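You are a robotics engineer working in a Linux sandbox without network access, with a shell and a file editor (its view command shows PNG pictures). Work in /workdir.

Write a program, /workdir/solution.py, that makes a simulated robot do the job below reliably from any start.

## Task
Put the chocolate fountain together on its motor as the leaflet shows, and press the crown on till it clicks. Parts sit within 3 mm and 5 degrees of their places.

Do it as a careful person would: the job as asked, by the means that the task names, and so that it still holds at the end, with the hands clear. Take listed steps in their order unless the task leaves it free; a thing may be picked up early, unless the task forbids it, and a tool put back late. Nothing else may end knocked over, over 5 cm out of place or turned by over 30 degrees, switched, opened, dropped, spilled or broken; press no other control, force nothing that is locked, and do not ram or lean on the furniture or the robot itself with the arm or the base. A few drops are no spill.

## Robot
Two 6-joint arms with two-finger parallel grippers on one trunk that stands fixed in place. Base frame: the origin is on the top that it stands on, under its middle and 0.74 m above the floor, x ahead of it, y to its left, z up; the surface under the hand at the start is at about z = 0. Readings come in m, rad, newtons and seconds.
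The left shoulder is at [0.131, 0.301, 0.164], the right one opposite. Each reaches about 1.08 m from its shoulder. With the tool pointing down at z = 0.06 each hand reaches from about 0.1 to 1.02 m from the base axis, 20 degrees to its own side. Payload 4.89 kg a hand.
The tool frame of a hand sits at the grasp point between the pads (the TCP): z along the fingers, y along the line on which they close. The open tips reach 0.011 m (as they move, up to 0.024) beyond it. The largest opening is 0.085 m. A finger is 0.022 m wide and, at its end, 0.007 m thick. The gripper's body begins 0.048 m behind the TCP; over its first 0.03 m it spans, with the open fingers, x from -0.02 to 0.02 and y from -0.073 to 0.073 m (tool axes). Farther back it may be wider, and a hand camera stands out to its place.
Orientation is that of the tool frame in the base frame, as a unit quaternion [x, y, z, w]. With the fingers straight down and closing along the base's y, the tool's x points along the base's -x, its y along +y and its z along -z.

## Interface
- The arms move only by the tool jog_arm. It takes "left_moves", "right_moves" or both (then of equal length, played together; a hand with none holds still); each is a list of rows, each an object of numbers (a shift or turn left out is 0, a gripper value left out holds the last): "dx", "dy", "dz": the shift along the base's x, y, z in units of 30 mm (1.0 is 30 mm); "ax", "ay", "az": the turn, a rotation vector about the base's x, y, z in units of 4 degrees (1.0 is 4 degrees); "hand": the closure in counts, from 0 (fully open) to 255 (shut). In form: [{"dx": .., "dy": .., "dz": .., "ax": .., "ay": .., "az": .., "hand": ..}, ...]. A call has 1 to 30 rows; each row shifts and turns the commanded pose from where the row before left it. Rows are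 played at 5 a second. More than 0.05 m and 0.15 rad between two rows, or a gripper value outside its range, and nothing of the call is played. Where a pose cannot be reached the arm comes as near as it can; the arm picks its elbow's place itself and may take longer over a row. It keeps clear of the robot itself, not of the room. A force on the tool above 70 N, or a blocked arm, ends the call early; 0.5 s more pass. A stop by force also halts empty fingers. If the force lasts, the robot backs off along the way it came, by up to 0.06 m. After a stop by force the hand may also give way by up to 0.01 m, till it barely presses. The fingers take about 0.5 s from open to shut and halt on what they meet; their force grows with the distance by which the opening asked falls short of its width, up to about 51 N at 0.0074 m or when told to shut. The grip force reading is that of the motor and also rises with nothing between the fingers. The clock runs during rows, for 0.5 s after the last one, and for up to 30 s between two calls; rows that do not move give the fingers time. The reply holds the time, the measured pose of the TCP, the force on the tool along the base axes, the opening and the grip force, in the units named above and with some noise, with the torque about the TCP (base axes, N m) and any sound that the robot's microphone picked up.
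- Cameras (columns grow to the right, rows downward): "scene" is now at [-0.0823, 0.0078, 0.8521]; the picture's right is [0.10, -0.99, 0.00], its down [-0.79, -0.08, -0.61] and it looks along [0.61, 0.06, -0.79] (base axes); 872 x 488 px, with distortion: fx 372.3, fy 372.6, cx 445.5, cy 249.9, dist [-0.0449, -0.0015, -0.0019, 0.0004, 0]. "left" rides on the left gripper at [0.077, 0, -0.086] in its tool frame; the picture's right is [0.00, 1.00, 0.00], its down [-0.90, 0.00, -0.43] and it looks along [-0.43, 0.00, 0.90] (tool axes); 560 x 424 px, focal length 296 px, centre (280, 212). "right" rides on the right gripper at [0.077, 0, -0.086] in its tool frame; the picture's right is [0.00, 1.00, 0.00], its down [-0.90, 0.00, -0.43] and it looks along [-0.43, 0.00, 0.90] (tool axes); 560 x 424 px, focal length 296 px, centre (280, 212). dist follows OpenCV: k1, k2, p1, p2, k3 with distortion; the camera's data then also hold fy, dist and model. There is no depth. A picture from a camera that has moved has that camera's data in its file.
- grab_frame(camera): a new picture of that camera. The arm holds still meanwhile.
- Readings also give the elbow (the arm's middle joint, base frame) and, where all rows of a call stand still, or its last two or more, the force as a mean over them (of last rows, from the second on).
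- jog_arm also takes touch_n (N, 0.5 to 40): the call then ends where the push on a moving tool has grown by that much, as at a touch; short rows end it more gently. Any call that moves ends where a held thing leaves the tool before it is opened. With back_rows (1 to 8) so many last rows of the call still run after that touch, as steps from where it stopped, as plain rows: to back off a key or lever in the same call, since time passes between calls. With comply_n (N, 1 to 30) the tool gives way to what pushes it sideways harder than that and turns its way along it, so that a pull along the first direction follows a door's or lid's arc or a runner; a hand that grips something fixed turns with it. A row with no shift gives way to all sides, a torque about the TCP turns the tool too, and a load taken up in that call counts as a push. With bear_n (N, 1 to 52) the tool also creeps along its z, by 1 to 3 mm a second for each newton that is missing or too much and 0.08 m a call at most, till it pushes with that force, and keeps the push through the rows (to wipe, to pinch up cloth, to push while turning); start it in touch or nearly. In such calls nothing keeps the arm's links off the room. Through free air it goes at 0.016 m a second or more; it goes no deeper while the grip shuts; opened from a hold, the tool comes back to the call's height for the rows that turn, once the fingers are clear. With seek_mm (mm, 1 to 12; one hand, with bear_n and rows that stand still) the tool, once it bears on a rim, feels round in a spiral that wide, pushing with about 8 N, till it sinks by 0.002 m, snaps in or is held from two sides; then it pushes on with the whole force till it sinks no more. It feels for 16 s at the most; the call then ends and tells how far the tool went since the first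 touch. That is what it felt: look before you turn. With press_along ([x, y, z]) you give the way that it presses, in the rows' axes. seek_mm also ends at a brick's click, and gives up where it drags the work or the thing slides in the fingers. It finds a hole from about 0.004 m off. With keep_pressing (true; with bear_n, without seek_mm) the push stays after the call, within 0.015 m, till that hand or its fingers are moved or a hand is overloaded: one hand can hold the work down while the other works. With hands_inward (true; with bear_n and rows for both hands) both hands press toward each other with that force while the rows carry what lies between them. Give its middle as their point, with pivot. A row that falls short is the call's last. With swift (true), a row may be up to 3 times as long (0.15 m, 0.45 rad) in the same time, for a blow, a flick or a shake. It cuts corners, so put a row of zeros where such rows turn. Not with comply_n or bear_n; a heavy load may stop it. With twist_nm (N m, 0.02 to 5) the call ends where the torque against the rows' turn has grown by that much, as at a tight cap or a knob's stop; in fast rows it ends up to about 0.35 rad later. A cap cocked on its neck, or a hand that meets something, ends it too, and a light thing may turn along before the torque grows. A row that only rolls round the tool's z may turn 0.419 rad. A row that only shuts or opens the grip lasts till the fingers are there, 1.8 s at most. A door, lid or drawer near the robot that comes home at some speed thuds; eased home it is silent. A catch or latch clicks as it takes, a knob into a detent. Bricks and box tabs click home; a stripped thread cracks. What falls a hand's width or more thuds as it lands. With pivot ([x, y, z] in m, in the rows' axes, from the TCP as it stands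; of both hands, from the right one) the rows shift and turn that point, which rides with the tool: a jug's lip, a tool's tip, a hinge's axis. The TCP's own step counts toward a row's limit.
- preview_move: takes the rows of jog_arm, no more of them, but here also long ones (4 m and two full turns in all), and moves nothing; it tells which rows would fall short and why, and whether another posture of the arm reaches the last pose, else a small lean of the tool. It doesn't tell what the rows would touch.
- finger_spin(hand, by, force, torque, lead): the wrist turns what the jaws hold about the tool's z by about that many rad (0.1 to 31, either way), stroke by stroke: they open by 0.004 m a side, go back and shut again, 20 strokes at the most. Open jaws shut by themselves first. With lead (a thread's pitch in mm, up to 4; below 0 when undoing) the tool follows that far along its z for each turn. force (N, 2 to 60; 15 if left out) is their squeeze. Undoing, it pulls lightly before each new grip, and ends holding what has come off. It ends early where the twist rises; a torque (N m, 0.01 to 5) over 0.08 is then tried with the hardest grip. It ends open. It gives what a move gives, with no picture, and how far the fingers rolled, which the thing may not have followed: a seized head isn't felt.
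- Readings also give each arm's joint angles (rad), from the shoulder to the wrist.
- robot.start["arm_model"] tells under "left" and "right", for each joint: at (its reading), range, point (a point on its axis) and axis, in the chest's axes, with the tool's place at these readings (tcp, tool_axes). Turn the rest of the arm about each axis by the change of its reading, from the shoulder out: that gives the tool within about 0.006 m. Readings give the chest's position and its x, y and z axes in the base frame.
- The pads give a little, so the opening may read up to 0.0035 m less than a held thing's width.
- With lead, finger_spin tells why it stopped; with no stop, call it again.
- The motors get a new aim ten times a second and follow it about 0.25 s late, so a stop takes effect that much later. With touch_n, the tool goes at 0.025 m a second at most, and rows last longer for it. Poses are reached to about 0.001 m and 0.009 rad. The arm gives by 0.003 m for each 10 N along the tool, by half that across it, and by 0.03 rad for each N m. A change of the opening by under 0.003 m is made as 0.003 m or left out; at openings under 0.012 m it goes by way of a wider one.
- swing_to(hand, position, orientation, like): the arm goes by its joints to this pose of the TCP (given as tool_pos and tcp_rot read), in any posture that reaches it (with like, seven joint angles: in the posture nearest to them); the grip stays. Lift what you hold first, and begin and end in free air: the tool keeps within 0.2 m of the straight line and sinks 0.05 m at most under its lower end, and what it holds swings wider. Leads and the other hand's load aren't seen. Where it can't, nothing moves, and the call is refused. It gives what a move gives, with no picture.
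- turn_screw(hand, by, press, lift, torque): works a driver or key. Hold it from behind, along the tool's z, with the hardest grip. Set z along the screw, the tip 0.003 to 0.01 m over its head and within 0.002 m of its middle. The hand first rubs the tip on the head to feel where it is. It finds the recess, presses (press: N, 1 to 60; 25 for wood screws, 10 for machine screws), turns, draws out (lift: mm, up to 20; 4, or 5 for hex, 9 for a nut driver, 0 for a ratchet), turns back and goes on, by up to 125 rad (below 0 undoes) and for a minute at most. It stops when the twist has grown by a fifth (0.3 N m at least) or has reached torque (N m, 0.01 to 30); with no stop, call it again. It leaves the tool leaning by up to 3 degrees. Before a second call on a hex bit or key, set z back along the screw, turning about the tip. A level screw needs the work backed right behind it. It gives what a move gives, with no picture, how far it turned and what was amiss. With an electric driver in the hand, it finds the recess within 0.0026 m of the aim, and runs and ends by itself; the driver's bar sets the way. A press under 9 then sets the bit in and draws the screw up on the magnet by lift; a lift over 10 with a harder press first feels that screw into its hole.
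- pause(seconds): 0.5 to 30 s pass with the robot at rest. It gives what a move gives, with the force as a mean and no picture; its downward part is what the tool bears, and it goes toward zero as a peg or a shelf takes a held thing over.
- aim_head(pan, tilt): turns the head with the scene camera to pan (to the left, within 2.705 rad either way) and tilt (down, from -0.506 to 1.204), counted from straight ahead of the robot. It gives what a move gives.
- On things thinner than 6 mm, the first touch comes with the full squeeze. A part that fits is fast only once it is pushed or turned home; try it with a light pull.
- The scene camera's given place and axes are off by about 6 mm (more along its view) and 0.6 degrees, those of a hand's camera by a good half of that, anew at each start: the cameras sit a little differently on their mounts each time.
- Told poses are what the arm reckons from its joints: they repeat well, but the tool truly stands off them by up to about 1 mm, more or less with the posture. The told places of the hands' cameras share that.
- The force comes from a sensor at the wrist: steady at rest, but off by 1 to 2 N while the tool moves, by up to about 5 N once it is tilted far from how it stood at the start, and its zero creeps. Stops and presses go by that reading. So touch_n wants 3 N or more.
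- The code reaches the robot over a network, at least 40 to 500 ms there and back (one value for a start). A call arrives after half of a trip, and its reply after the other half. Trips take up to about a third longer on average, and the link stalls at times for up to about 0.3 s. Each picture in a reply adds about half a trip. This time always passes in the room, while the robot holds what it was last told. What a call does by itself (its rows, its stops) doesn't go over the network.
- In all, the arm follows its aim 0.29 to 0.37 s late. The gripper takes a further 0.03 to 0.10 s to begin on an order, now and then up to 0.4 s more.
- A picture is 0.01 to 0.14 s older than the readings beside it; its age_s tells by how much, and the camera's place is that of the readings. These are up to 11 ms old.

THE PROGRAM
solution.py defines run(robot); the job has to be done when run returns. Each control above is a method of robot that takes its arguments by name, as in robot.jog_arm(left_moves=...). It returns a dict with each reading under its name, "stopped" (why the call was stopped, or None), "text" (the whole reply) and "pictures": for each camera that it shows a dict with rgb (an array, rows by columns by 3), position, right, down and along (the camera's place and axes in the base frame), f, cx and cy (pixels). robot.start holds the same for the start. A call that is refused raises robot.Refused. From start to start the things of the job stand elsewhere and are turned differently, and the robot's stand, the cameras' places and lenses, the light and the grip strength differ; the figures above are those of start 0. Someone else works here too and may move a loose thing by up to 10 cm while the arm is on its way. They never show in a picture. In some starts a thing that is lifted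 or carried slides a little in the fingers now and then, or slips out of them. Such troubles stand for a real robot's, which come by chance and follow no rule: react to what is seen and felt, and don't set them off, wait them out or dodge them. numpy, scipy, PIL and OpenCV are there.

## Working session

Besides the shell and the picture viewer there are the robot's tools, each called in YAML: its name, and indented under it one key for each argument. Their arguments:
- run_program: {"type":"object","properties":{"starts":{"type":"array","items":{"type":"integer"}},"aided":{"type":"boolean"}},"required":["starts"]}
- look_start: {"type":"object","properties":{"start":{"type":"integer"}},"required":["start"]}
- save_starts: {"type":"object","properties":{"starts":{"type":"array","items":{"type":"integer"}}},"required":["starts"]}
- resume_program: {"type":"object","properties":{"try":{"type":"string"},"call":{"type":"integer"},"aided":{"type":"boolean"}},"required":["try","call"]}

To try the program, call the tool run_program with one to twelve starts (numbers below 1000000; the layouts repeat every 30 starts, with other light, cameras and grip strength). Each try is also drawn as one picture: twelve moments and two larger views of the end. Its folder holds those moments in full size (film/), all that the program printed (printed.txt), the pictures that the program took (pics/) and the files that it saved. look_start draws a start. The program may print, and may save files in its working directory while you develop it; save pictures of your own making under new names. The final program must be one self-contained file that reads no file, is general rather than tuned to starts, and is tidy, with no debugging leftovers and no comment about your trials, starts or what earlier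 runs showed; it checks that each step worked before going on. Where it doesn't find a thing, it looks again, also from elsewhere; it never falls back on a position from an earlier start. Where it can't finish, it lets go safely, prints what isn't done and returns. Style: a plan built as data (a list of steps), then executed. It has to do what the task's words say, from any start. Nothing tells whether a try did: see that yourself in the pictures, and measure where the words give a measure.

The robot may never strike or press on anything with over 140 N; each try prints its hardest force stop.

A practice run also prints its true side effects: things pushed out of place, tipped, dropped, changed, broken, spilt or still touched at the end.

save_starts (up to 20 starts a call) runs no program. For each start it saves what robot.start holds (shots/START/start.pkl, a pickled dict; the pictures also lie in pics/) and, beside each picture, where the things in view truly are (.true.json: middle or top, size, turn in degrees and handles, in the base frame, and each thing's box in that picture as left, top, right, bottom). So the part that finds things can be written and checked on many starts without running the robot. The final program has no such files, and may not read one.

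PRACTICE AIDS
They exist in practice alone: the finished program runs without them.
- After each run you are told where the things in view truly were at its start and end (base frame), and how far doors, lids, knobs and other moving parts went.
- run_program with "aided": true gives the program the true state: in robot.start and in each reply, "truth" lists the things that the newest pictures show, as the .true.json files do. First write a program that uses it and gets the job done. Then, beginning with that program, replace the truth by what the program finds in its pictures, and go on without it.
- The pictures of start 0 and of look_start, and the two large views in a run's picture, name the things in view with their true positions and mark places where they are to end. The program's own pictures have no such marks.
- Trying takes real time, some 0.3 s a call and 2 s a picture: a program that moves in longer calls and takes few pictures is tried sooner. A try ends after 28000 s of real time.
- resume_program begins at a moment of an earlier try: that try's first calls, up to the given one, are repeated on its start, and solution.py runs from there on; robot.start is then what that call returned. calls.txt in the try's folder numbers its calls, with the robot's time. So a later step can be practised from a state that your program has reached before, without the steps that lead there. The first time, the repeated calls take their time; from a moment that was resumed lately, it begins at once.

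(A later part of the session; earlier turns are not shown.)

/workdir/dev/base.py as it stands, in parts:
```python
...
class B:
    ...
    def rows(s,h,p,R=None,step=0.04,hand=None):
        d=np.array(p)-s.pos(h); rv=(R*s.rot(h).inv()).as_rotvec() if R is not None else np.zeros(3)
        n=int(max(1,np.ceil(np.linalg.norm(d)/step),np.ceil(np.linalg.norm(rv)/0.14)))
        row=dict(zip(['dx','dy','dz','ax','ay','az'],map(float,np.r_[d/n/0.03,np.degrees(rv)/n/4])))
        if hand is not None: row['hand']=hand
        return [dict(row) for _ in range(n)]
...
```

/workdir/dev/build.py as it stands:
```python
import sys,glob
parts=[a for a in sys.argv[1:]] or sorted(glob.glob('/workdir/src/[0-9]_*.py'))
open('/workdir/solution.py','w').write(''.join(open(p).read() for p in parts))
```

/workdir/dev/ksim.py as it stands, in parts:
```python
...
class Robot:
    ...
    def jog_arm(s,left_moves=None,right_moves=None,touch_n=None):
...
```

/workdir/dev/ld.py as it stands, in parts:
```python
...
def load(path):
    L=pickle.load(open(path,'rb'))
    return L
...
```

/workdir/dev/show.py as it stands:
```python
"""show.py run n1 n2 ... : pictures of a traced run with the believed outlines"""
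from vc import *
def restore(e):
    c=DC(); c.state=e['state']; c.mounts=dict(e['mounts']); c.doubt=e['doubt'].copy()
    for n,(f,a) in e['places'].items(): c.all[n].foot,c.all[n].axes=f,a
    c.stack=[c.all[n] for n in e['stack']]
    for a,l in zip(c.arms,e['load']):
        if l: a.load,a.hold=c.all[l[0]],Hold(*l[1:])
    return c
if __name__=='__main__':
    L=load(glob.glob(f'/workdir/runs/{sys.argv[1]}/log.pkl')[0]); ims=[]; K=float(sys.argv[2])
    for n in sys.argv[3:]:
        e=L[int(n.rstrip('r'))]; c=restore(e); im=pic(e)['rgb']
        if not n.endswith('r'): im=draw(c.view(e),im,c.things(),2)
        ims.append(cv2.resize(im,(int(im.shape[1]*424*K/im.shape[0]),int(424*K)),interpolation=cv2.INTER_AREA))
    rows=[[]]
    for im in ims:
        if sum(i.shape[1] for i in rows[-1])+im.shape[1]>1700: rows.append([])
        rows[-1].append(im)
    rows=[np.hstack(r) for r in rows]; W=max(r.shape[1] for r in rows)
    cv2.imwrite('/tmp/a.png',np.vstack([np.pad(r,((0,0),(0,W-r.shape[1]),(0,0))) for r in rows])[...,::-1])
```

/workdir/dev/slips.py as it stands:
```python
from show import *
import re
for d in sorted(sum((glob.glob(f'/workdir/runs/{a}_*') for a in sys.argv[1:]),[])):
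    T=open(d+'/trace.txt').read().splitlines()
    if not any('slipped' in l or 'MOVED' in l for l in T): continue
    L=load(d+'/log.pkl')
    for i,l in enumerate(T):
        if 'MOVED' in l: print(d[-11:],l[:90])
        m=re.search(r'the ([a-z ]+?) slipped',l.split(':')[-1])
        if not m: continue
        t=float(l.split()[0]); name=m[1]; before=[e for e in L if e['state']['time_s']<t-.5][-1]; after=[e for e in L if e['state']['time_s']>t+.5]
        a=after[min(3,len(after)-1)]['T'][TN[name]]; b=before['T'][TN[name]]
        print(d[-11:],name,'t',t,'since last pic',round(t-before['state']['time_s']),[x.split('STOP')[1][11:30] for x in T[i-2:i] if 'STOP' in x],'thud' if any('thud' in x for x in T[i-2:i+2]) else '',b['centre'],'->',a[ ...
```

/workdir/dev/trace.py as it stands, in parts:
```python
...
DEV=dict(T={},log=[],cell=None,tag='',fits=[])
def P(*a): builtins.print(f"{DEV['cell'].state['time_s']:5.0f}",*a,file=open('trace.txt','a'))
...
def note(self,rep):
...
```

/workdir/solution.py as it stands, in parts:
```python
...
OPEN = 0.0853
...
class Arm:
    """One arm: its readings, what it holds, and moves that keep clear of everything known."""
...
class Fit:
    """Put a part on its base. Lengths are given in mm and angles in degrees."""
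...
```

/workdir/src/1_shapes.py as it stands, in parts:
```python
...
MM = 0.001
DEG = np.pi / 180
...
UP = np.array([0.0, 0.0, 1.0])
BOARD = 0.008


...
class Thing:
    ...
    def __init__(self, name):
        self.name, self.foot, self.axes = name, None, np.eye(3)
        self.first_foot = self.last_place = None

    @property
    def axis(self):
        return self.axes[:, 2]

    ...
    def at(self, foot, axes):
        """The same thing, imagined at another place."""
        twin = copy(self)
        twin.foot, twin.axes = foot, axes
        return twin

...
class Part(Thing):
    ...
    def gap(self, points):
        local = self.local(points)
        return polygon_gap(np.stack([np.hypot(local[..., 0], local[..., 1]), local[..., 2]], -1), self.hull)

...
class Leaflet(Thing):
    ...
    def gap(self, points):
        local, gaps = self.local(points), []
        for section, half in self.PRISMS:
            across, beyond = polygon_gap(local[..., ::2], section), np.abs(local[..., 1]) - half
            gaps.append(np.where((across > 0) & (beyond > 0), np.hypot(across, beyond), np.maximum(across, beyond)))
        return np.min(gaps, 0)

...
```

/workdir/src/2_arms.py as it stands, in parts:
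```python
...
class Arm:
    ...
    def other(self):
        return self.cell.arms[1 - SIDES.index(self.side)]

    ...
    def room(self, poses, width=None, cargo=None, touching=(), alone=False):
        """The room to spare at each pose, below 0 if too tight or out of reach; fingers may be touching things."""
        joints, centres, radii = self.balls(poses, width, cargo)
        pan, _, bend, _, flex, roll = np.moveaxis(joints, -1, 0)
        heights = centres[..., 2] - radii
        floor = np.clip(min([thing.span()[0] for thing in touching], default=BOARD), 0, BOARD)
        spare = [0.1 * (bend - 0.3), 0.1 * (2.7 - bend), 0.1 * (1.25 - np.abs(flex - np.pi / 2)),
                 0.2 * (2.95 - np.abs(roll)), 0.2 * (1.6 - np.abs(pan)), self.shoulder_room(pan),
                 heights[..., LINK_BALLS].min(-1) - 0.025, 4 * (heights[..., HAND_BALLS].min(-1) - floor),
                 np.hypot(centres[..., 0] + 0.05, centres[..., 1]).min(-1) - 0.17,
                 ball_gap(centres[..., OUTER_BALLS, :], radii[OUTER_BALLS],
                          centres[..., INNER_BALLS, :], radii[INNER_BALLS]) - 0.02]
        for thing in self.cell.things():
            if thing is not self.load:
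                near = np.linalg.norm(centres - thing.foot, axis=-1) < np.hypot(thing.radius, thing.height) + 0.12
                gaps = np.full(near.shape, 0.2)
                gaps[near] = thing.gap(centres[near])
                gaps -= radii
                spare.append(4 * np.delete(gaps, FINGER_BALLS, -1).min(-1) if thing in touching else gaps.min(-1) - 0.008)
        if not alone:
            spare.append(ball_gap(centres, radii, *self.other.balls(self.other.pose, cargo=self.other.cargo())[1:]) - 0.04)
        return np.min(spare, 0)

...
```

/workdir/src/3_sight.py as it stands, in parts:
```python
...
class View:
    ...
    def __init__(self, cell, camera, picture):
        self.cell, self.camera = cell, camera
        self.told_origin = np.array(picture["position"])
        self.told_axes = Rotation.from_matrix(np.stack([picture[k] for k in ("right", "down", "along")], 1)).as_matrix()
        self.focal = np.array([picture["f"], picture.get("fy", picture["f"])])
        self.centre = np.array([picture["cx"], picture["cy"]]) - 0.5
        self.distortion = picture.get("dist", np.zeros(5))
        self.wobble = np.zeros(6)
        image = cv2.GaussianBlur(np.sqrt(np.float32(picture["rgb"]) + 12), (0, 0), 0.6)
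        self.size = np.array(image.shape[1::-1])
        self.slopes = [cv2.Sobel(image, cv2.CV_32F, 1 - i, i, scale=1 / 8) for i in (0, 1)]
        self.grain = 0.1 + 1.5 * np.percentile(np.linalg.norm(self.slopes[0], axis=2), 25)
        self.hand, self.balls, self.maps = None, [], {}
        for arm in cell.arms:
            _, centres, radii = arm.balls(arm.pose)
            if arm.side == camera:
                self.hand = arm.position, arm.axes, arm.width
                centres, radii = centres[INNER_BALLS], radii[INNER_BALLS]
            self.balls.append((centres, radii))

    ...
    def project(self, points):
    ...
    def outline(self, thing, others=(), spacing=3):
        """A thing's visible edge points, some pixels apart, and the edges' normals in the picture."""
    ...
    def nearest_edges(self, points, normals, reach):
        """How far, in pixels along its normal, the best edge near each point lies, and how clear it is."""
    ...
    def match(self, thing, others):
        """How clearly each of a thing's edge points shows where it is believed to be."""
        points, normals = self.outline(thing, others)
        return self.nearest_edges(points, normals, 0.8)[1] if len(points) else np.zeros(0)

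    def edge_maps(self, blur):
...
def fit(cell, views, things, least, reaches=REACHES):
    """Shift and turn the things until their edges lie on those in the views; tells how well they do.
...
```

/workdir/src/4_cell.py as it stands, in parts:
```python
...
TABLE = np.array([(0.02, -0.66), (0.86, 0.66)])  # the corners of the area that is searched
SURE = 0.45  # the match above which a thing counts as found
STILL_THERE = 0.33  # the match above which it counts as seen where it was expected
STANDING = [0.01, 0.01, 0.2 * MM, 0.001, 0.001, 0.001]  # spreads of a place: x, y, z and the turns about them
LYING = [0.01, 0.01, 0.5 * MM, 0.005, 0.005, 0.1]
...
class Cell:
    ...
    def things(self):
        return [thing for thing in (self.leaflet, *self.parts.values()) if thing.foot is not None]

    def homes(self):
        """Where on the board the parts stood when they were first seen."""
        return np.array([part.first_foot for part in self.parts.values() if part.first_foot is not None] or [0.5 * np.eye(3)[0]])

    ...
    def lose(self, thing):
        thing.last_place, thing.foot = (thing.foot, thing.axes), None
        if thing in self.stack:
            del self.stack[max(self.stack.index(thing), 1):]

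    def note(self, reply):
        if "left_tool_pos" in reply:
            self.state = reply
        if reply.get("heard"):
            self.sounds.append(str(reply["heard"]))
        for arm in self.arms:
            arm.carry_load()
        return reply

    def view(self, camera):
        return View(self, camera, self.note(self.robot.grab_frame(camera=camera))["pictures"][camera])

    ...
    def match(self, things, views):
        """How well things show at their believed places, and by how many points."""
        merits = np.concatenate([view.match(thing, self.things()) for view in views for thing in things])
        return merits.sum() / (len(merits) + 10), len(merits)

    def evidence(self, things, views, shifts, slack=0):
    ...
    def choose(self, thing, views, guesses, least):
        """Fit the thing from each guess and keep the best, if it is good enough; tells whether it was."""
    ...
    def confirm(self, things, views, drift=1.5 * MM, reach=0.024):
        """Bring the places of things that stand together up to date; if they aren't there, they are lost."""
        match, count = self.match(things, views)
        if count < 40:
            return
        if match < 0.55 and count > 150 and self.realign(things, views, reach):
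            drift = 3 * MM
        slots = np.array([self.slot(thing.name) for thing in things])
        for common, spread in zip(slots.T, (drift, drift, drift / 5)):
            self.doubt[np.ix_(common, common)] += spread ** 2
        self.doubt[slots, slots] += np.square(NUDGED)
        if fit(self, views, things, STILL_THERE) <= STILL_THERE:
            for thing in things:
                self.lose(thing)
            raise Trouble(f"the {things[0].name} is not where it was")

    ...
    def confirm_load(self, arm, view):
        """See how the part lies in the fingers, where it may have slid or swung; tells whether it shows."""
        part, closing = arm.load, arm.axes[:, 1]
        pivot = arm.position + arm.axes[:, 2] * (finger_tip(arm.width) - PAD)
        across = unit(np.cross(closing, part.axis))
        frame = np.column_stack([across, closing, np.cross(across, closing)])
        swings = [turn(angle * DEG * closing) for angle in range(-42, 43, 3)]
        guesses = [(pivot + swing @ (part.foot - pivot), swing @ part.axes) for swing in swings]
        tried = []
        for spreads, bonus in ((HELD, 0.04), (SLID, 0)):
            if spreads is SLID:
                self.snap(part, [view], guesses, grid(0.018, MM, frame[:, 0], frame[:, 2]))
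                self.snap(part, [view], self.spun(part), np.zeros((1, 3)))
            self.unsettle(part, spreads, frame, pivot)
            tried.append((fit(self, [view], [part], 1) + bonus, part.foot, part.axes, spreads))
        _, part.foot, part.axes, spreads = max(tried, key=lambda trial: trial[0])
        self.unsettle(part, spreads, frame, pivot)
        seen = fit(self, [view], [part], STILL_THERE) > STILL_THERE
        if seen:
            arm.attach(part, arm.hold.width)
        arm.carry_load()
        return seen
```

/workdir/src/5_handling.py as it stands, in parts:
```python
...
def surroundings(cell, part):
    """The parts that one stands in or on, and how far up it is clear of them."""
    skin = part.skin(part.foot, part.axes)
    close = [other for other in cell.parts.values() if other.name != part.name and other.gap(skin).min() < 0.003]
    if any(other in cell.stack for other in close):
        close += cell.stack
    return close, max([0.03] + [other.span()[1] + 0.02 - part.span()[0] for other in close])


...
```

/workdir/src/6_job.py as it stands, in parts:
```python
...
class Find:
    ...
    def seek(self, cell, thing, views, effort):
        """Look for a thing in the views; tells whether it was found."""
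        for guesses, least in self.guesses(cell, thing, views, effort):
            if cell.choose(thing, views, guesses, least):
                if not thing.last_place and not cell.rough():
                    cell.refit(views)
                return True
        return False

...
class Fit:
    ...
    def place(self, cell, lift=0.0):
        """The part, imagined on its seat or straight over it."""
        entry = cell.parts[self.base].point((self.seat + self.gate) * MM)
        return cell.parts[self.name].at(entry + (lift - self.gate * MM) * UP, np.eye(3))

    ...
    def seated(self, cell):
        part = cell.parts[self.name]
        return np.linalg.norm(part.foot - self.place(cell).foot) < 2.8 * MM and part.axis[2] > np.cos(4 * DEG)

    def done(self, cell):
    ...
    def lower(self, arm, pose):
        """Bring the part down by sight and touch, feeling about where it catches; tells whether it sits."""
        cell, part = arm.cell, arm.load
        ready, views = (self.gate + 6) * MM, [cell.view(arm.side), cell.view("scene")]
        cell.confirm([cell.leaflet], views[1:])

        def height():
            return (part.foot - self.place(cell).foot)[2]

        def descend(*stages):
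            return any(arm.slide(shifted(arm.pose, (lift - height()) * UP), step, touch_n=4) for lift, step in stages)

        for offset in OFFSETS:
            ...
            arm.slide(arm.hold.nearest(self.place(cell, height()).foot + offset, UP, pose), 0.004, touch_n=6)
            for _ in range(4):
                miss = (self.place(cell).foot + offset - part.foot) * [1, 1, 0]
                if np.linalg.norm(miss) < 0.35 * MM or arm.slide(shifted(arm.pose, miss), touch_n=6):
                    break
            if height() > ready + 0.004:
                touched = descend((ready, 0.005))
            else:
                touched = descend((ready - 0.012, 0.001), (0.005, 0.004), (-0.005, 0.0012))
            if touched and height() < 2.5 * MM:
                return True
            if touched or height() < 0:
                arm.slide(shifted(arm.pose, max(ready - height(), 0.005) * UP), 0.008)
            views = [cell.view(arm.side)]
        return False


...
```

```bash
cd /workdir && python - <<'E'
import re
def sub(f,a,b,n=1):
    s=open(f).read(); assert s.count(a)>=1,(f,a); assert n is None or s.count(a)==n,(f,a,s.count(a)); open(f,'w').write(s.replace(a,b))
sub('src/3_sight.py','''        self.hand, self.balls, self.maps = None, [], {}
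''','''        self.glare = cv2.erode(np.uint8(np.min(picture["rgb"], 2) >= 248), np.ones((3, 3)))
        self.hand, self.balls, self.maps = None, [], {}
''')
sub('src/3_sight.py','''        """How clearly each of a thing's edge points shows where it is believed to be."""
        points, normals = self.outline(thing, others)
        return self.nearest_edges(points, normals, 0.8)[1] if len(points) else np.zeros(0)
''','''        """The summed clearness of a thing's edge points and their number, in which those in glare count little."""
        points, normals = self.outline(thing, others)
        if not len(points):
            return 0, 0
        column, row = np.int32(self.project(points) + 0.5).T
        return self.nearest_edges(points, normals, 0.8)[1].sum(), round(np.sum(1 - 0.8 * self.glare[row, column]))
''')
sub('src/4_cell.py','''        merits = np.concatenate([view.match(thing, self.things()) for view in views for thing in things])
        return merits.sum() / (len(merits) + 10), len(merits)
''','''        merit, count = np.sum([view.match(thing, self.things()) for view in views for thing in things], 0)
        return merit / (count + 10), int(count)
''')
sub('src/4_cell.py','''        thing.last_place, thing.foot = (thing.foot, thing.axes), None
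        if thing in self.stack:
            del self.stack[max(self.stack.index(thing), 1):]
''','''        thing.last_place, thing.foot = (thing.foot, thing.axes), None

    def unstack(self, thing):
        """A part of the stack was found anew by itself: it and those after it have to be seen seated again."""
        if thing in self.stack:
            del self.stack[max(self.stack.index(thing), 1):]

    def still_there(self, things, views):
        """Fit things at their believed places; each miss asks less next time, in case they only show badly."""
        seen = fit(self, views, things, things[0].least) > things[0].least
        things[0].least *= 1 if seen else 0.85
        return seen
''')
sub('src/4_cell.py','''        if fit(self, views, things, STILL_THERE) <= STILL_THERE:
''','''        if not self.still_there(things, views):
''')
sub('src/4_cell.py','''        seen = fit(self, [view], [part], STILL_THERE) > STILL_THERE
''','''        seen = self.still_there([part], [view])
''')
sub('src/4_cell.py','''SURE = 0.45  # the match above which a thing counts as found
STILL_THERE = 0.33  # the match above which it counts as seen where it was expected
''','')
sub('src/1_shapes.py','''BOARD = 0.008
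''','''BOARD = 0.008  # the thickness of the board that the parts stand on
SURE = 0.45  # the match with the pictures, from 0 to 1, above which a thing counts as found
STILL_THERE = 0.32  # the match above which it counts as seen where it was expected
''')
sub('src/1_shapes.py','''        self.first_foot = self.last_place = None
''','''        self.first_foot, self.last_place, self.least = None, None, STILL_THERE
''')
sub('src/6_job.py','''            if cell.choose(thing, views, guesses, least):
''','''            if cell.choose(thing, views, guesses, least):
                cell.unstack(thing)
''')
sub('src/6_job.py','''        return np.linalg.norm(part.foot - self.place(cell).foot) < 2.8 * MM and part.axis[2] > np.cos(4 * DEG)
''','''        miss = part.foot - self.place(cell).foot
        return np.hypot(*miss[:2]) < 4.5 * MM and abs(miss[2]) < 2.5 * MM and part.axis[2] > np.cos(4 * DEG)
''')
sub('src/6_job.py','''        ready, views = (self.gate + 6) * MM, [cell.view(arm.side), cell.view("scene")]
''','''        ready, leeway = (self.gate + 6) * MM, np.clip(self.gate / 6, 2.3, 7) * MM
        views = [cell.view(arm.side), cell.view("scene")]
''')
sub('src/6_job.py','''(0.005, 0.004), (-0.005, 0.0012))
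            if touched and height() < 2.5 * MM:''','''(leeway + 0.003, 0.004), (-leeway - 0.003, 0.0012))
            if touched and height() < leeway:''')
sub('src/5_handling.py','''    close = [other for other in cell.parts.values() if other.name != part.name and other.gap(skin).min() < 0.003]
    if any(other in cell.stack for other in close):
        close += cell.stack
''','''    others = [other for other in cell.parts.values() if other.name != part.name and other.foot is not None]
    close = [other for other in others if other.gap(skin).min() < 0.003]
    if any(other in cell.stack for other in close):
        close += [other for other in others if other in cell.stack]
''')
E
cat dev/ksim.py; cat dev/t12.py
```

```text
"""kinematic stand-in for the robot: tests the planning only.  ksim.py pdrop first last"""
from vc import *
import vc,traceback,builtins
from lay import layout
G=vc.__dict__
KEY={'large tier':'large','medium tier':'medium','small tier':'small','auger':'stand'}
LEAF={26:(0.272,-0.338,47),27:(0.178,-0.064,-4)}
class Robot:
    class Refused(Exception): pass
    def __init__(s,seed,pdrop):
        s.rng=np.random.default_rng(seed); s.pdrop=pdrop; n=seed%30; s.log=[]
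        st=pickle.load(open(f'/workdir/shots/{n}/start.pkl','rb')); s.start={k:v for k,v in st.items() if k!='pictures'}; s.s=dict(s.start); s.t=0
        l=layout(n); s.true={}; s.cell=None; s.want=None; s.drop_in=None; s.minroom=(9,''); s.expo=[]
        for name in OUTLINES:
            p=(Auger if name=='auger' else Part)(name); p.foot=np.append(l[KEY.get(name,name)][:2],BOARD+(.004 if name=='auger' else 0)); s.true[name]=p
        lf=Leaflet('leaflet'); v=l['leaflet'] if 'leaflet' in l else np.array(LEAF[n])*[1,1,DEG]; lf.foot=np.append(v[:2],0); lf.axes=turn(UP*v[2]); s.true['leaflet']=lf
        s.board=l['grey prep board']
    def on_board(s,p,margin=.02):
        q=(p[:2]-s.board[:2])@turn(UP*s.board[2])[:2,:2]; return abs(q[0])<.18-margin and abs(q[1])<.48-margin
    def free(s,p,gap=.004): return all(o.gap(p.skin(p.foot,p.axes)).min()>gap for o in s.true.values() if o is not p and not (o.name=='auger' and p.name=='stand'))
    def scatter(s,name,at,reach,poses):
        p=s.true[name]; old=p.foot,p.axes
        for k in range(400):
            axes,h=poses[s.rng.integers(len(poses))]; r=reach*(1+k/100)*np.sqrt(s.rng.random())
            m=at*[1,1,0]+around(r,0,s.rng.random()*7); p.axes=axes; p.foot=m+h*UP-p.height/2*axes[:,2]*[1,1,0]
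            if s.on_board(m) and s.free(p): s.log.append(f'{name} to {m[:2]} axis {axes[:,2]}'); return
        p.foot,p.axes=old
    def reply(s,stopped=None,heard=None): s.s['time_s']=s.t; return dict(s.s,stopped=stopped,heard=heard)
    def aim_head(s,**k): return s.reply()
    def jog_arm(s,left_moves=None,right_moves=None,touch_n=None):
        side='left' if left_moves else 'right'; rows=left_moves or right_moves; arm=s.cell.arms[SIDES.index(side)]; s.t+=.8
        assert 0<len(rows)<=30
        pos=np.array(s.s[side+'_tool_pos']); R=Rotation.from_quat(s.s[side+'_tcp_rot']).as_matrix(); stopped=heard=None; path=[]
        for r in rows:
            d=np.array([r.get(k,0) for k in('dx','dy','dz')])*.03; a=np.array([r.get(k,0) for k in('ax','ay','az')])*4*DEG
            assert np.linalg.norm(d)<=.05 and np.linalg.norm(a)<=.15,(d,a)
            pos=pos+d; R=turn(a)@R; s.t+=.2; path.append(make_pose(pos,R))
            if 'hand' in r:
                s.s[side+'_gripper_width']=s.want if r['hand']==255 else OPEN-r['hand']*.0003353
                if r['hand']==255: s.drop_in=s.rng.integers(3,22) if s.rng.random()<s.pdrop else None
            if r.get('dz')==-.04: heard='snap'
            if arm.load and s.s[side+'_gripper_width']>0:
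                p=s.true[arm.load.name]; p.foot,p.axes=pos+R@arm.hold.foot,R@arm.hold.axes
                if not touch_n and s.on_board(p.point(p.height/2),-1): s.expo.append((p.name,p.span()[0],s.on_board(p.point(p.height/2),.05)))
                if s.drop_in is not None and not touch_n:
                    s.drop_in-=1
                    if s.drop_in==0:
                        s.drop_in=None; s.s[side+'_gripper_width']=-.01; stopped='the held thing left the tool'
                        up=[(np.eye(3),BOARD)]; lie=[(a,h) for a,h,_ in lying(p,BOARD)]; u=s.rng.random()
                        poses=lie if p.name=='auger' or (lie and u<.5) else [(DOWN,BOARD+p.height)] if p.name not in('basin','tower') and u<.8 else up
                        s.scatter(p.name,p.point(p.height/2),.06,poses); break
        s.s[side+'_tool_pos']=pos; s.s[side+'_tcp_rot']=Rotation.from_matrix(R).as_quat()
        j=arm_model(side,pos,R)[0]; s.s[side+'_joint angles']=j
        if touch_n and s.tag.startswith('press'): stopped='as was asked'
        return s.reply(stopped,heard)
_init=Cell.__init__
def init(self,robot): _init(self,robot); robot.cell=self
Cell.__init__=init
Cell.view=lambda self,cam: object()
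def confirm(self,things,views,**k):
    for t in things:
        if t is not self.leaflet and np.linalg.norm(t.foot-self.robot.true[t.name].foot)>.02:
            for t in things: self.lose(t)
            raise Trouble(f'the {things[0].name} is not where it was')
Cell.survey=lambda *a: None; Cell.confirm=confirm; Cell.confirm_load=lambda *a: True
def seek(self,cell,thing,views,effort):
    t=cell.robot.true[thing.name]; thing.foot,thing.axes=t.foot,t.axes
    if thing.first_foot is None: thing.first_foot=t.foot
    return True
Find.seek=seek; Find.seek_together=lambda *a: None
_grasp=grasp
def grasp_(arm,hold,part,pose):
    r=arm.cell.robot; r.want=hold.width-.001; r.log.append(f'grasp {arm.side} {part.name} {pose[3:]/DEG}')
    if r.rng.random()<r.pdrop*.3 and part.name!='auger' and part.axis[2]>.99: r.scatter(part.name,part.foot,.1,[(np.eye(3),BOARD)])
    return _grasp(arm,hold,part,pose)
G['grasp']=grasp_
_sd=set_down
def sd(arm,place):
    r=arm.cell.robot; name=arm.load.name; r.log.append(f'set_down {place.foot} {place.axis}'); _sd(arm,place); r.true[name].foot,r.true[name].axes=(place.foot*[1,1,0]+BOARD*UP,np.eye(3)) if .3<place.axis[2]<.9 else (place.foot,place.axes)
G['set_down']=sd
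def lower(self,arm,pose):
    arm.slide(arm.hold.nearest(self.place(arm.cell).foot,UP,pose),touch_n=4); return True
Fit.lower=lower
for cls in (Find,Fit,Press,Leave):
    def wrap(f):
        def g(self,cell): cell.robot.tag=str(self); cell.robot.log.append('== '+str(self)); return f(self,cell)
        return g
    cls.run=wrap(cls.run)
def go(seed,pdrop):
    r=Robot(seed,pdrop); G['print']=lambda *a: r.log.append('!! '+' '.join(map(str,a)))
    try: run(r)
    except Exception: r.log.append('!! CRASH '+traceback.format_exc())
    return r
if __name__=='__main__':
    pd=float(sys.argv[1]); seeds=range(int(sys.argv[2]),int(sys.argv[-1])+1); bad=0; ex=[]
    for seed in seeds:
        t=time.process_time(); r=go(seed,pd); ok=any('is together' in l for l in r.log); bad+=not ok; ex+=r.expo
        odd=[l for l in r.log if l.startswith('!!') and not any(k in l for k in('is together','slipped','not where','Not done'))]
        if len(seeds)==1: builtins.print('\n'.join(r.log))
        elif odd or not ok: builtins.print(seed,'ok' if ok else 'FAIL',f'{r.t:.0f}s cpu {time.process_time()-t:.0f}',len(odd),sorted(set(l.split(': ')[-1][-160:] for l in odd)),flush=True)
    builtins.print('failed',bad,'of',len(seeds),{n:'%.3f %.3f'%(np.mean([h for m,h,b in ex if m==n]),np.mean([h*(not b) for m,h,b in ex if m==n])) for n in dict.fromkeys(m for m,h,b in ex)})
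"""replay the first Find on logged pictures"""
from show import *
import vc
G=vc.__dict__
def replay(d,verbose=True):
    L=load(d+'/log.pkl'); c=DC(L[0]['state']); views=[]
    for e in L:
        if e['tag']!=L[0]['tag'] or (len(views)>2 and e['cam']=='scene'): break
        views.append(c.view(e))
    T={}
    for e in L[:len(views)+3]: T={**e['T'],**T}
    fits=[]; _fit=G['_fit']=G.get('_fit',G['fit'])
    def f(cell,vs,things,least,reaches=REACHES):
        m=_fit(cell,vs,things,least,reaches); fits.append(m) if least==1 else None; return m
    G['fit']=f
    F=PLAN[0]; F.look_round=lambda cell:views; out=[]; t0=time.process_time()
    _seek=Find.seek
    def seek(cell,thing,vs,effort):
        t=time.process_time(); fits.clear(); r=_seek(F,cell,thing,vs,effort); top=sorted(fits)[::-1]
        err=(thing.point(thing.height/2)-T[TN[thing.name]]['centre'])*1e3 if r and TN[thing.name] in T else None
        out.append(f"{thing.name[:5]} {top[0]:.2f}"+('' if r else ' MISS')+(f' ERR{err}' if err is not None and np.abs(err).max()>5 else ''))
        if verbose: print(thing.name,r,np.array(top),err,round(time.process_time()-t,1))
        return r
    F.seek=seek
    def stop(cell,effort): raise Trouble('effort')
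    F.look_far=stop
    try: F.run(c)
    except Trouble: pass
    print(d[-12:],len(views),f'{time.process_time()-t0:.0f}s',' '.join(out),flush=True)
    return c,views
if __name__=='__main__':
    ds=[d for a in sys.argv[1:] for d in sorted(glob.glob('/workdir/runs/'+a))]
    for d in ds: replay(d,len(ds)==1)
```

```bash
cd /workdir && python - <<'E'
def sub(f,a,b,n=1):
    s=open(f).read(); assert s.count(a)>=1,(f,a); assert n is None or s.count(a)==n,(f,a,s.count(a)); open(f,'w').write(s.replace(a,b))
sub('src/4_cell.py','''        things[0].least *= 1 if seen else 0.85
''','''        if not seen:
            things[0].least = max(0.85 * things[0].least, 0.2)
''')
sub('src/4_cell.py','''    def homes(self):
''','''    def obstacles(self):
        """The known things, and any lost parts of the stack where they were last."""
        return self.things() + [part.at(*part.last_place) for part in self.stack if part.foot is None and part.last_place]

    def homes(self):
''')
sub('src/2_arms.py','''        for thing in self.cell.things():
            if thing is not self.load:''','''        for thing in self.cell.obstacles():
            if thing is not self.load:''')
E
cd dev && export OMP_NUM_THREADS=1 OPENBLAS_NUM_THREADS=1; python slips.py 011 012 013 014 015 016 017 | cut -c1-170; python t12.py 017_start68 | tail -1 ; python t12.py 015_start50 016_start71 017_start94
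```

```text
/017_start68 7 45s motor 0.73 basin 0.75 stand 0.75 large 0.73 mediu 0.70 small 0.75 tower 0.70 crown 0.66 auger 0.52 leafl 0.84
/015_start50 7 48s motor 0.62 basin 0.64 stand 0.69 large 0.65 mediu 0.58 small 0.62 tower 0.56 crown 0.63 auger 0.39 leafl 0.79
/016_start71 7 46s motor 0.64 basin 0.63 stand 0.70 large 0.65 mediu 0.65 small 0.61 tower 0.54 crown 0.56 auger 0.39 leafl 0.85
/017_start94 7 43s motor 0.62 basin 0.59 stand 0.67 large 0.40 MISS mediu 0.47 small 0.62 tower 0.49 crown 0.71 auger 0.42 leafl 0.82 large 0.68Traceback (most recent call last):
  File "/workdir/dev/slips.py", line 4, in <module>
    T=open(d+'/trace.txt').read().splitlines()
      ~~~~^^^^^^^^^^^^^^^^
FileNotFoundError: [Errno 2] No such file or directory: '/workdir/runs/011_start1/trace.txt'
```

```bash
cd /workdir && grep -n "obstacles\|least = max\|glare\|leeway" src/*.py | cut -c1-150; cd dev && export OMP_NUM_THREADS=1 OPENBLAS_NUM_THREADS=1; python slips.py 014 015 016 017 | cut -c1-170
```

```text
src/2_arms.py:191:        for thing in self.cell.obstacles():
src/3_sight.py:25:        self.glare = cv2.erode(np.uint8(np.min(picture["rgb"], 2) >= 248), np.ones((3, 3)))
src/3_sight.py:105:        """The summed clearness of a thing's edge points and their number, in which those in glare count little."""
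src/3_sight.py:110:        return self.nearest_edges(points, normals, 0.8)[1].sum(), round(np.sum(1 - 0.8 * self.glare[row, column]))
src/4_cell.py:50:    def obstacles(self):
src/4_cell.py:77:            things[0].least = max(0.85 * things[0].least, 0.2)
src/6_job.py:218:        ready, leeway = (self.gate + 6) * MM, np.clip(self.gate / 6, 2.3, 7) * MM
src/6_job.py:240:                touched = descend((ready - 0.012, 0.001), (leeway + 0.003, 0.004), (-leeway - 0.003, 0.0012))
src/6_job.py:241:            if touched and height() < leeway:
014_start43   225   MOVED large fountain tier [0.482, 0.372, 0.026] [0.467, 0.306, 0.026] 0
014_start43 large tier t 278.0 since last pic 5 [' row 3 (left hand):']  [0.467, 0.306, 0.026] -> [0.469, 0.304, 0.026] tilt 0
014_start43 medium tier t 394.0 since last pic 7 [' row 6 (left hand):']  [0.602, 0.218, 0.026] -> [0.609, 0.173, 0.026] tilt 0
014_start44 crown t 342.0 since last pic 8 [' row 12 (left hand)'] thud [0.682, 0.326, 0.022] -> [0.618, 0.188, 0.022] tilt 180
014_start45 tower t 140.0 since last pic 6 [' row 4 (right hand)']  [0.612, -0.218, 0.083] -> [0.621, -0.21, 0.083] tilt 0
014_start45 large tier t 289.0 since last pic 5 [' row 3 (left hand):']  [0.483, 0.3, 0.026] -> [0.486, 0.301, 0.026] tilt 0
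014_start46    77   MOVED fountain leaflet [0.214, -0.105, 0.133] [0.223, -0.105, 0.133] 0
014_start50    78   MOVED fountain basin [0.471, -0.175, 0.028] [0.55, -0.153, 0.028] 0
014_start50   316   MOVED fountain leaflet [0.22, 0.028, 0.133] [0.228, 0.029, 0.133] 0
014_start54   351   MOVED fountain crown [0.652, 0.266, 0.022] [0.618, 0.199, 0.022] 0
014_start56 small tier t 360.0 since last pic 5 [' row 3 (left hand):']  [0.159, 0.028, 0.026] -> [0.16, 0.027, 0.026] tilt 0
014_start57    72   MOVED fountain basin [0.474, -0.258, 0.028] [0.468, -0.203, 0.028] 0
015_start46   141   MOVED fountain basin [0.485, -0.2, 0.028] [0.534, -0.152, 0.028] 0
016_start68 basin t 77.0 since last pic 5 [' row 3 (right hand)']  [0.48, -0.218, 0.028] -> [0.48, -0.218, 0.028] tilt 0
016_start68 tower t 175.0 since last pic 7 [' row 7 (left hand):'] thud [0.693, -0.15, 0.083] -> [1.583, -0.1, -0.72] tilt 95
016_start70    70   MOVED fountain basin [0.47, -0.158, 0.028] [0.487, -0.221, 0.028] 0
016_start75    71   MOVED fountain basin [0.483, -0.28, 0.028] [0.472, -0.365, 0.028] 0
016_start77 tower t 121.0 since last pic 7 [' row 11 (left hand)'] thud [0.534, -0.346, 0.083] -> [0.541, -0.151, 0.083] tilt 0
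016_start81    70   MOVED fountain basin [0.485, -0.2, 0.028] [0.579, -0.179, 0.028] 0
016_start81 large tier t 258.0 since last pic 6 [' row 5 (left hand):'] thud [0.442, 0.47, 0.026] -> [0.463, 0.452, 0.026] tilt 0
016_start81 crown t 446.0 since last pic 9 [' row 16 (left hand)'] thud [0.635, 0.425, 0.022] -> [0.572, 0.138, 0.029] tilt 79
016_start82 medium tier t 301.0 since last pic 7 [' row 5 (left hand):']  [0.549, 0.265, 0.026] -> [0.548, 0.265, 0.026] tilt 0
017_start88 medium tier t 650.0 since last pic 8 [' row 1 (left hand):']  [0.636, 0.287, 0.026] -> [0.636, 0.287, 0.026] tilt 0
017_start88 small tier t 763.0 since last pic 8 [' row 6 (left hand):'] thud [0.425, 0.162, 0.026] -> [0.456, 0.124, 0.026] tilt 0
017_start88 small tier t 817.0 since last pic 5 [' row 3 (left hand):']  [0.456, 0.124, 0.026] -> [0.456, 0.127, 0.026] tilt 0
017_start92    68   MOVED fountain basin [0.472, -0.215, 0.028] [0.455, -0.284, 0.028] 0
017_start93   428   MOVED fountain crown [0.475, 0.372, 0.022] [0.444, 0.328, 0.022] 0
```

```bash
cd /workdir && cat > dev/inject.py <<'E'


# ======== development: let go of parts in mid-carry, to practise the recoveries ========
TODO={'tower','auger','crown'}
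_put,_jog=Fit.put,Arm.jog
RNG=[None]
def put(self,arm):
    if RNG[0] is None: RNG[0]=np.random.default_rng(int(abs(arm.cell.robot.start['left_tool_pos'][0])*1e6+arm.cell.robot.start['pictures']['scene']['f']*1e3))
    DEV['arm']=self.name in TODO; TODO.discard(self.name)
    try: return _put(self,arm)
    finally: DEV['arm']=False
def jog(self,rows,**o):
    if DEV.get('arm') and self.load and not o and len(rows)>4:
        DEV['arm']=False; k=int(RNG[0].integers(1,max(2,int(len(rows)*.6)))); rows=[dict(r) for r in rows[:k+2]]
        rows[k]['hand']=float(np.clip((OPEN-self.width-.012)/0.0003353,0,255)); P('  INJECT',self.load.name,k,self.load.foot*1e3)
        name=self.load.name; self.cell.note(self.cell.robot.jog_arm(**{f'{self.side}_moves':rows+[{}]*2}))
        return _jog(self,[{'hand':255},{}])
    return _jog(self,rows,**o)
Fit.put,Arm.jog=put,jog
E
python dev/build.py src/[0-9]_*.py dev/trace.py dev/inject.py && python -c "import ast;ast.parse(open('solution.py').read())" && wc -l solution.py
```

```text
1601 solution.py
```

run_program:
  starts: [68,88,101,102,103,104]
  aided: true

```text
start 68: the program ran to its end; ended at 385 s after 163 calls; force stops 0; side effects: none; picture: runs/018_start68/film.png
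truly, at the start (base frame, m): fountain motor middle [0.491, -0.019, 0.042], turned 98.0 degrees; fountain basin middle [0.48, -0.218, 0.028], turned 89.0 degrees; fountain tower middle [0.693, -0.15, 0.083], turned -20.0 degrees; fountain auger middle [0.619, -0.33, 0.097], turned 89.0 degrees; large fountain tier middle [0.481, 0.362, 0.026], turned 89.0 degrees; medium fountain tier middle [0.675, 0.349, 0.026], turned -10.0 degrees; small fountain tier middle [0.417, 0.136, 0.026], turned 43.0 degrees; fountain crown middle [0.67, 0.098, 0.022], turned -52.0 degrees; auger stand middle [0.619, -0.33, 0.026], turned 89.0 degrees; grey prep board middle [0.538, 0.031, 0.004], turned 89.0 degrees; fountain leaflet middle [0.214, -0.05, 0.133], turned 85.0 degrees
truly, at the end (base frame, m): fountain motor middle [0.491, -0.019, 0.042], turned 98.0 degrees; fountain basin middle [0.491, -0.019, 0.084], turned 110.0 degrees; fountain tower middle [0.491, -0.019, 0.153], turned -5.0 degrees; fountain auger middle [0.718, -0.499, 0.009], turned -30.0 degrees; large fountain tier middle [0.481, 0.362, 0.026], turned 89.0 degrees; medium fountain tier middle [0.675, 0.349, 0.026], turned -10.0 degrees; small fountain tier middle [0.417, 0.136, 0.026], turned 43.0 degrees; fountain crown middle [0.67, 0.098, 0.022], turned -52.0 degrees; fountain leaflet middle [0.214, -0.05, 0.133], turned 85.0 degrees

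start 88: the program ran to its end; ended at 1375 s after 537 calls; force stops 0; side effects: none; picture: runs/018_start88/film.png
truly, at the start (base frame, m): fountain motor middle [0.599, 0.1, 0.042], turned 128.0 degrees; fountain basin middle [0.486, -0.125, 0.028], turned -92.0 degrees; fountain tower middle [0.52, -0.266, 0.083], turned 132.0 degrees; fountain auger middle [0.611, -0.271, 0.097], turned 89.0 degrees; large fountain tier middle [0.533, 0.461, 0.026], turned 174.0 degrees; medium fountain tier middle [0.636, 0.287, 0.026], turned 8.0 degrees; small fountain tier middle [0.425, 0.162, 0.026], turned 91.0 degrees; fountain crown middle [0.661, 0.484, 0.022], turned -20.0 degrees; fountain leaflet middle [0.192, -0.124, 0.133], turned 84.0 degrees; grey prep board middle [0.532, 0.09, 0.004], turned 89.0 degrees; auger stand middle [0.611, -0.271, 0.026], turned 89.0 degrees
truly, at the end (base frame, m): fountain motor middle [0.599, 0.1, 0.042], turned 128.0 degrees; fountain basin middle [0.599, 0.099, 0.084], turned -72.0 degrees; fountain tower middle [0.599, 0.1, 0.153], turned 171.0 degrees; fountain auger middle [0.598, 0.101, 0.163], turned -17.0 degrees; large fountain tier middle [0.599, 0.1, 0.133], turned 133.0 degrees; medium fountain tier middle [0.553, 0.284, 0.026], turned 131.0 degrees; small fountain tier middle [0.425, 0.162, 0.026], turned 91.0 degrees; fountain crown middle [0.661, 0.484, 0.022], turned -20.0 degrees; fountain leaflet middle [0.192, -0.124, 0.133], turned 84.0 degrees; auger stand middle [0.611, -0.271, 0.026], turned 89.0 degrees

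start 101: the program ran to its end; ended at 704 s after 204 calls; force stops 0; side effects: choc tower on the floor; picture: runs/018_start101/film.png
truly, at the start (base frame, m): fountain motor middle [0.48, 0.026, 0.042], turned -59.0 degrees; fountain basin middle [0.473, -0.194, 0.028], turned 91.0 degrees; fountain tower middle [0.683, -0.203, 0.083], turned -13.0 degrees; fountain auger middle [0.615, -0.301, 0.097], turned 91.0 degrees; large fountain tier middle [0.537, 0.483, 0.026], turned 172.0 degrees; medium fountain tier middle [0.628, 0.321, 0.026], turned 163.0 degrees; small fountain tier middle [0.363, 0.34, 0.026], turned -143.0 degrees; fountain crown middle [0.655, 0.119, 0.022], turned -70.0 degrees; grey prep board middle [0.523, 0.057, 0.004], turned 91.0 degrees; auger stand middle [0.615, -0.301, 0.026], turned 91.0 degrees; fountain leaflet middle [0.209, -0.081, 0.133], turned 96.0 degrees
truly, at the end (base frame, m): fountain motor middle [0.48, 0.026, 0.042], turned -59.0 degrees; fountain basin middle [0.48, 0.026, 0.084], turned 111.0 degrees; fountain auger middle [0.615, -0.301, 0.097], turned 91.0 degrees; large fountain tier middle [0.537, 0.483, 0.026], turned 172.0 degrees; medium fountain tier middle [0.628, 0.321, 0.026], turned 163.0 degrees; small fountain tier middle [0.363, 0.34, 0.026], turned -143.0 degrees; fountain crown middle [0.655, 0.119, 0.022], turned -70.0 degrees; fountain leaflet middle [0.209, -0.081, 0.133], turned 96.0 degrees

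start 102: the program ran to its end; ended at 610 s after 188 calls; force stops 0; side effects: none; picture: runs/018_start102/film.png
truly, at the start (base frame, m): fountain motor middle [0.528, -0.076, 0.042], turned 152.0 degrees; fountain basin middle [0.483, -0.267, 0.028], turned 90.0 degrees; fountain tower middle [0.624, 0.07, 0.083], turned -8.0 degrees; fountain auger middle [0.622, -0.378, 0.097], turned 90.0 degrees; large fountain tier middle [0.483, 0.313, 0.026], turned 90.0 degrees; medium fountain tier middle [0.64, 0.242, 0.026], turned -5.0 degrees; small fountain tier middle [0.467, 0.094, 0.026], turned -4.0 degrees; fountain crown middle [0.585, 0.369, 0.022], turned -171.0 degrees; grey prep board middle [0.54, -0.017, 0.004], turned 90.0 degrees; auger stand middle [0.622, -0.378, 0.026], turned 90.0 degrees; fountain leaflet middle [0.23, -0.164, 0.133], turned 86.0 degrees
truly, at the end (base frame, m): fountain motor middle [0.528, -0.076, 0.042], turned 152.0 degrees; fountain basin middle [0.528, -0.076, 0.084], turned 109.0 degrees; fountain tower middle [0.62, 0.05, 0.027], turned -64.0 degrees; fountain auger middle [0.622, -0.378, 0.097], turned 90.0 degrees; large fountain tier middle [0.483, 0.313, 0.026], turned 90.0 degrees; medium fountain tier middle [0.64, 0.242, 0.026], turned -5.0 degrees; small fountain tier middle [0.467, 0.094, 0.026], turned -4.0 degrees; fountain crown middle [0.585, 0.369, 0.022], turned -171.0 degrees; fountain leaflet middle [0.23, -0.164, 0.133], turned 86.0 degrees

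start 103: the program ran to its end; ended at 668 s after 359 calls; force stops 0; side effects: none; picture: runs/018_start103/film.png
truly, at the start (base frame, m): fountain motor middle [0.491, 0.011, 0.042], turned -29.0 degrees; fountain basin middle [0.487, -0.208, 0.028], turned 90.0 degrees; fountain tower middle [0.67, 0.094, 0.083], turned -180.0 degrees; fountain auger middle [0.627, -0.318, 0.097], turned 90.0 degrees; large fountain tier middle [0.482, 0.372, 0.026], turned 90.0 degrees; medium fountain tier middle [0.602, 0.218, 0.026], turned -103.0 degrees; small fountain tier middle [0.4, 0.193, 0.026], turned -164.0 degrees; fountain crown middle [0.584, 0.33, 0.022], turned -2.0 degrees; grey prep board middle [0.542, 0.042, 0.004], turned 90.0 degrees; auger stand middle [0.627, -0.318, 0.026], turned 90.0 degrees; fountain leaflet middle [0.208, -0.141, 0.133], turned 94.0 degrees
truly, at the end (base frame, m): fountain motor middle [0.491, 0.011, 0.042], turned -29.0 degrees; fountain basin middle [0.491, 0.012, 0.084], turned 110.0 degrees; fountain tower middle [0.491, 0.012, 0.153], turned 175.0 degrees; fountain auger middle [0.492, 0.013, 0.163], turned 145.0 degrees; large fountain tier middle [0.491, 0.013, 0.133], turned 39.0 degrees; medium fountain tier middle [0.49, 0.013, 0.163], turned -93.0 degrees; small fountain tier middle [0.49, 0.012, 0.191], turned 176.0 degrees; fountain crown middle [0.491, 0.012, 0.23], turned -24.0 degrees; fountain leaflet middle [0.208, -0.141, 0.133], turned 94.0 degrees

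start 104: the program ran to its end; ended at 514 s after 196 calls; force stops 0; side effects: none; picture: runs/018_start104/film.png
truly, at the start (base frame, m): fountain motor middle [0.488, -0.019, 0.042], turned -106.0 degrees; fountain basin middle [0.485, -0.203, 0.028], turned 90.0 degrees; fountain tower middle [0.673, -0.174, 0.083], turned -116.0 degrees; fountain auger middle [0.624, -0.314, 0.097], turned 90.0 degrees; large fountain tier middle [0.483, 0.457, 0.026], turned 15.0 degrees; medium fountain tier middle [0.679, 0.116, 0.026], turned -86.0 degrees; small fountain tier middle [0.381, 0.219, 0.026], turned 74.0 degrees; fountain crown middle [0.682, 0.326, 0.022], turned -160.0 degrees; grey prep board middle [0.54, 0.047, 0.004], turned 90.0 degrees; fountain leaflet middle [0.187, -0.053, 0.133], turned 90.0 degrees
truly, at the end (base frame, m): fountain motor middle [0.488, -0.019, 0.042], turned -106.0 degrees; fountain basin middle [0.488, -0.018, 0.084], turned 100.0 degrees; fountain tower middle [0.488, -0.018, 0.153], turned -105.0 degrees; fountain auger middle [0.472, -0.531, 0.009], turned 32.0 degrees; large fountain tier middle [0.483, 0.457, 0.026], turned 15.0 degrees; medium fountain tier middle [0.679, 0.116, 0.026], turned -86.0 degrees; small fountain tier middle [0.381, 0.219, 0.026], turned 74.0 degrees; fountain crown middle [0.682, 0.326, 0.022], turned -160.0 degrees; fountain leaflet middle [0.187, -0.053, 0.133], turned 90.0 degrees
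```

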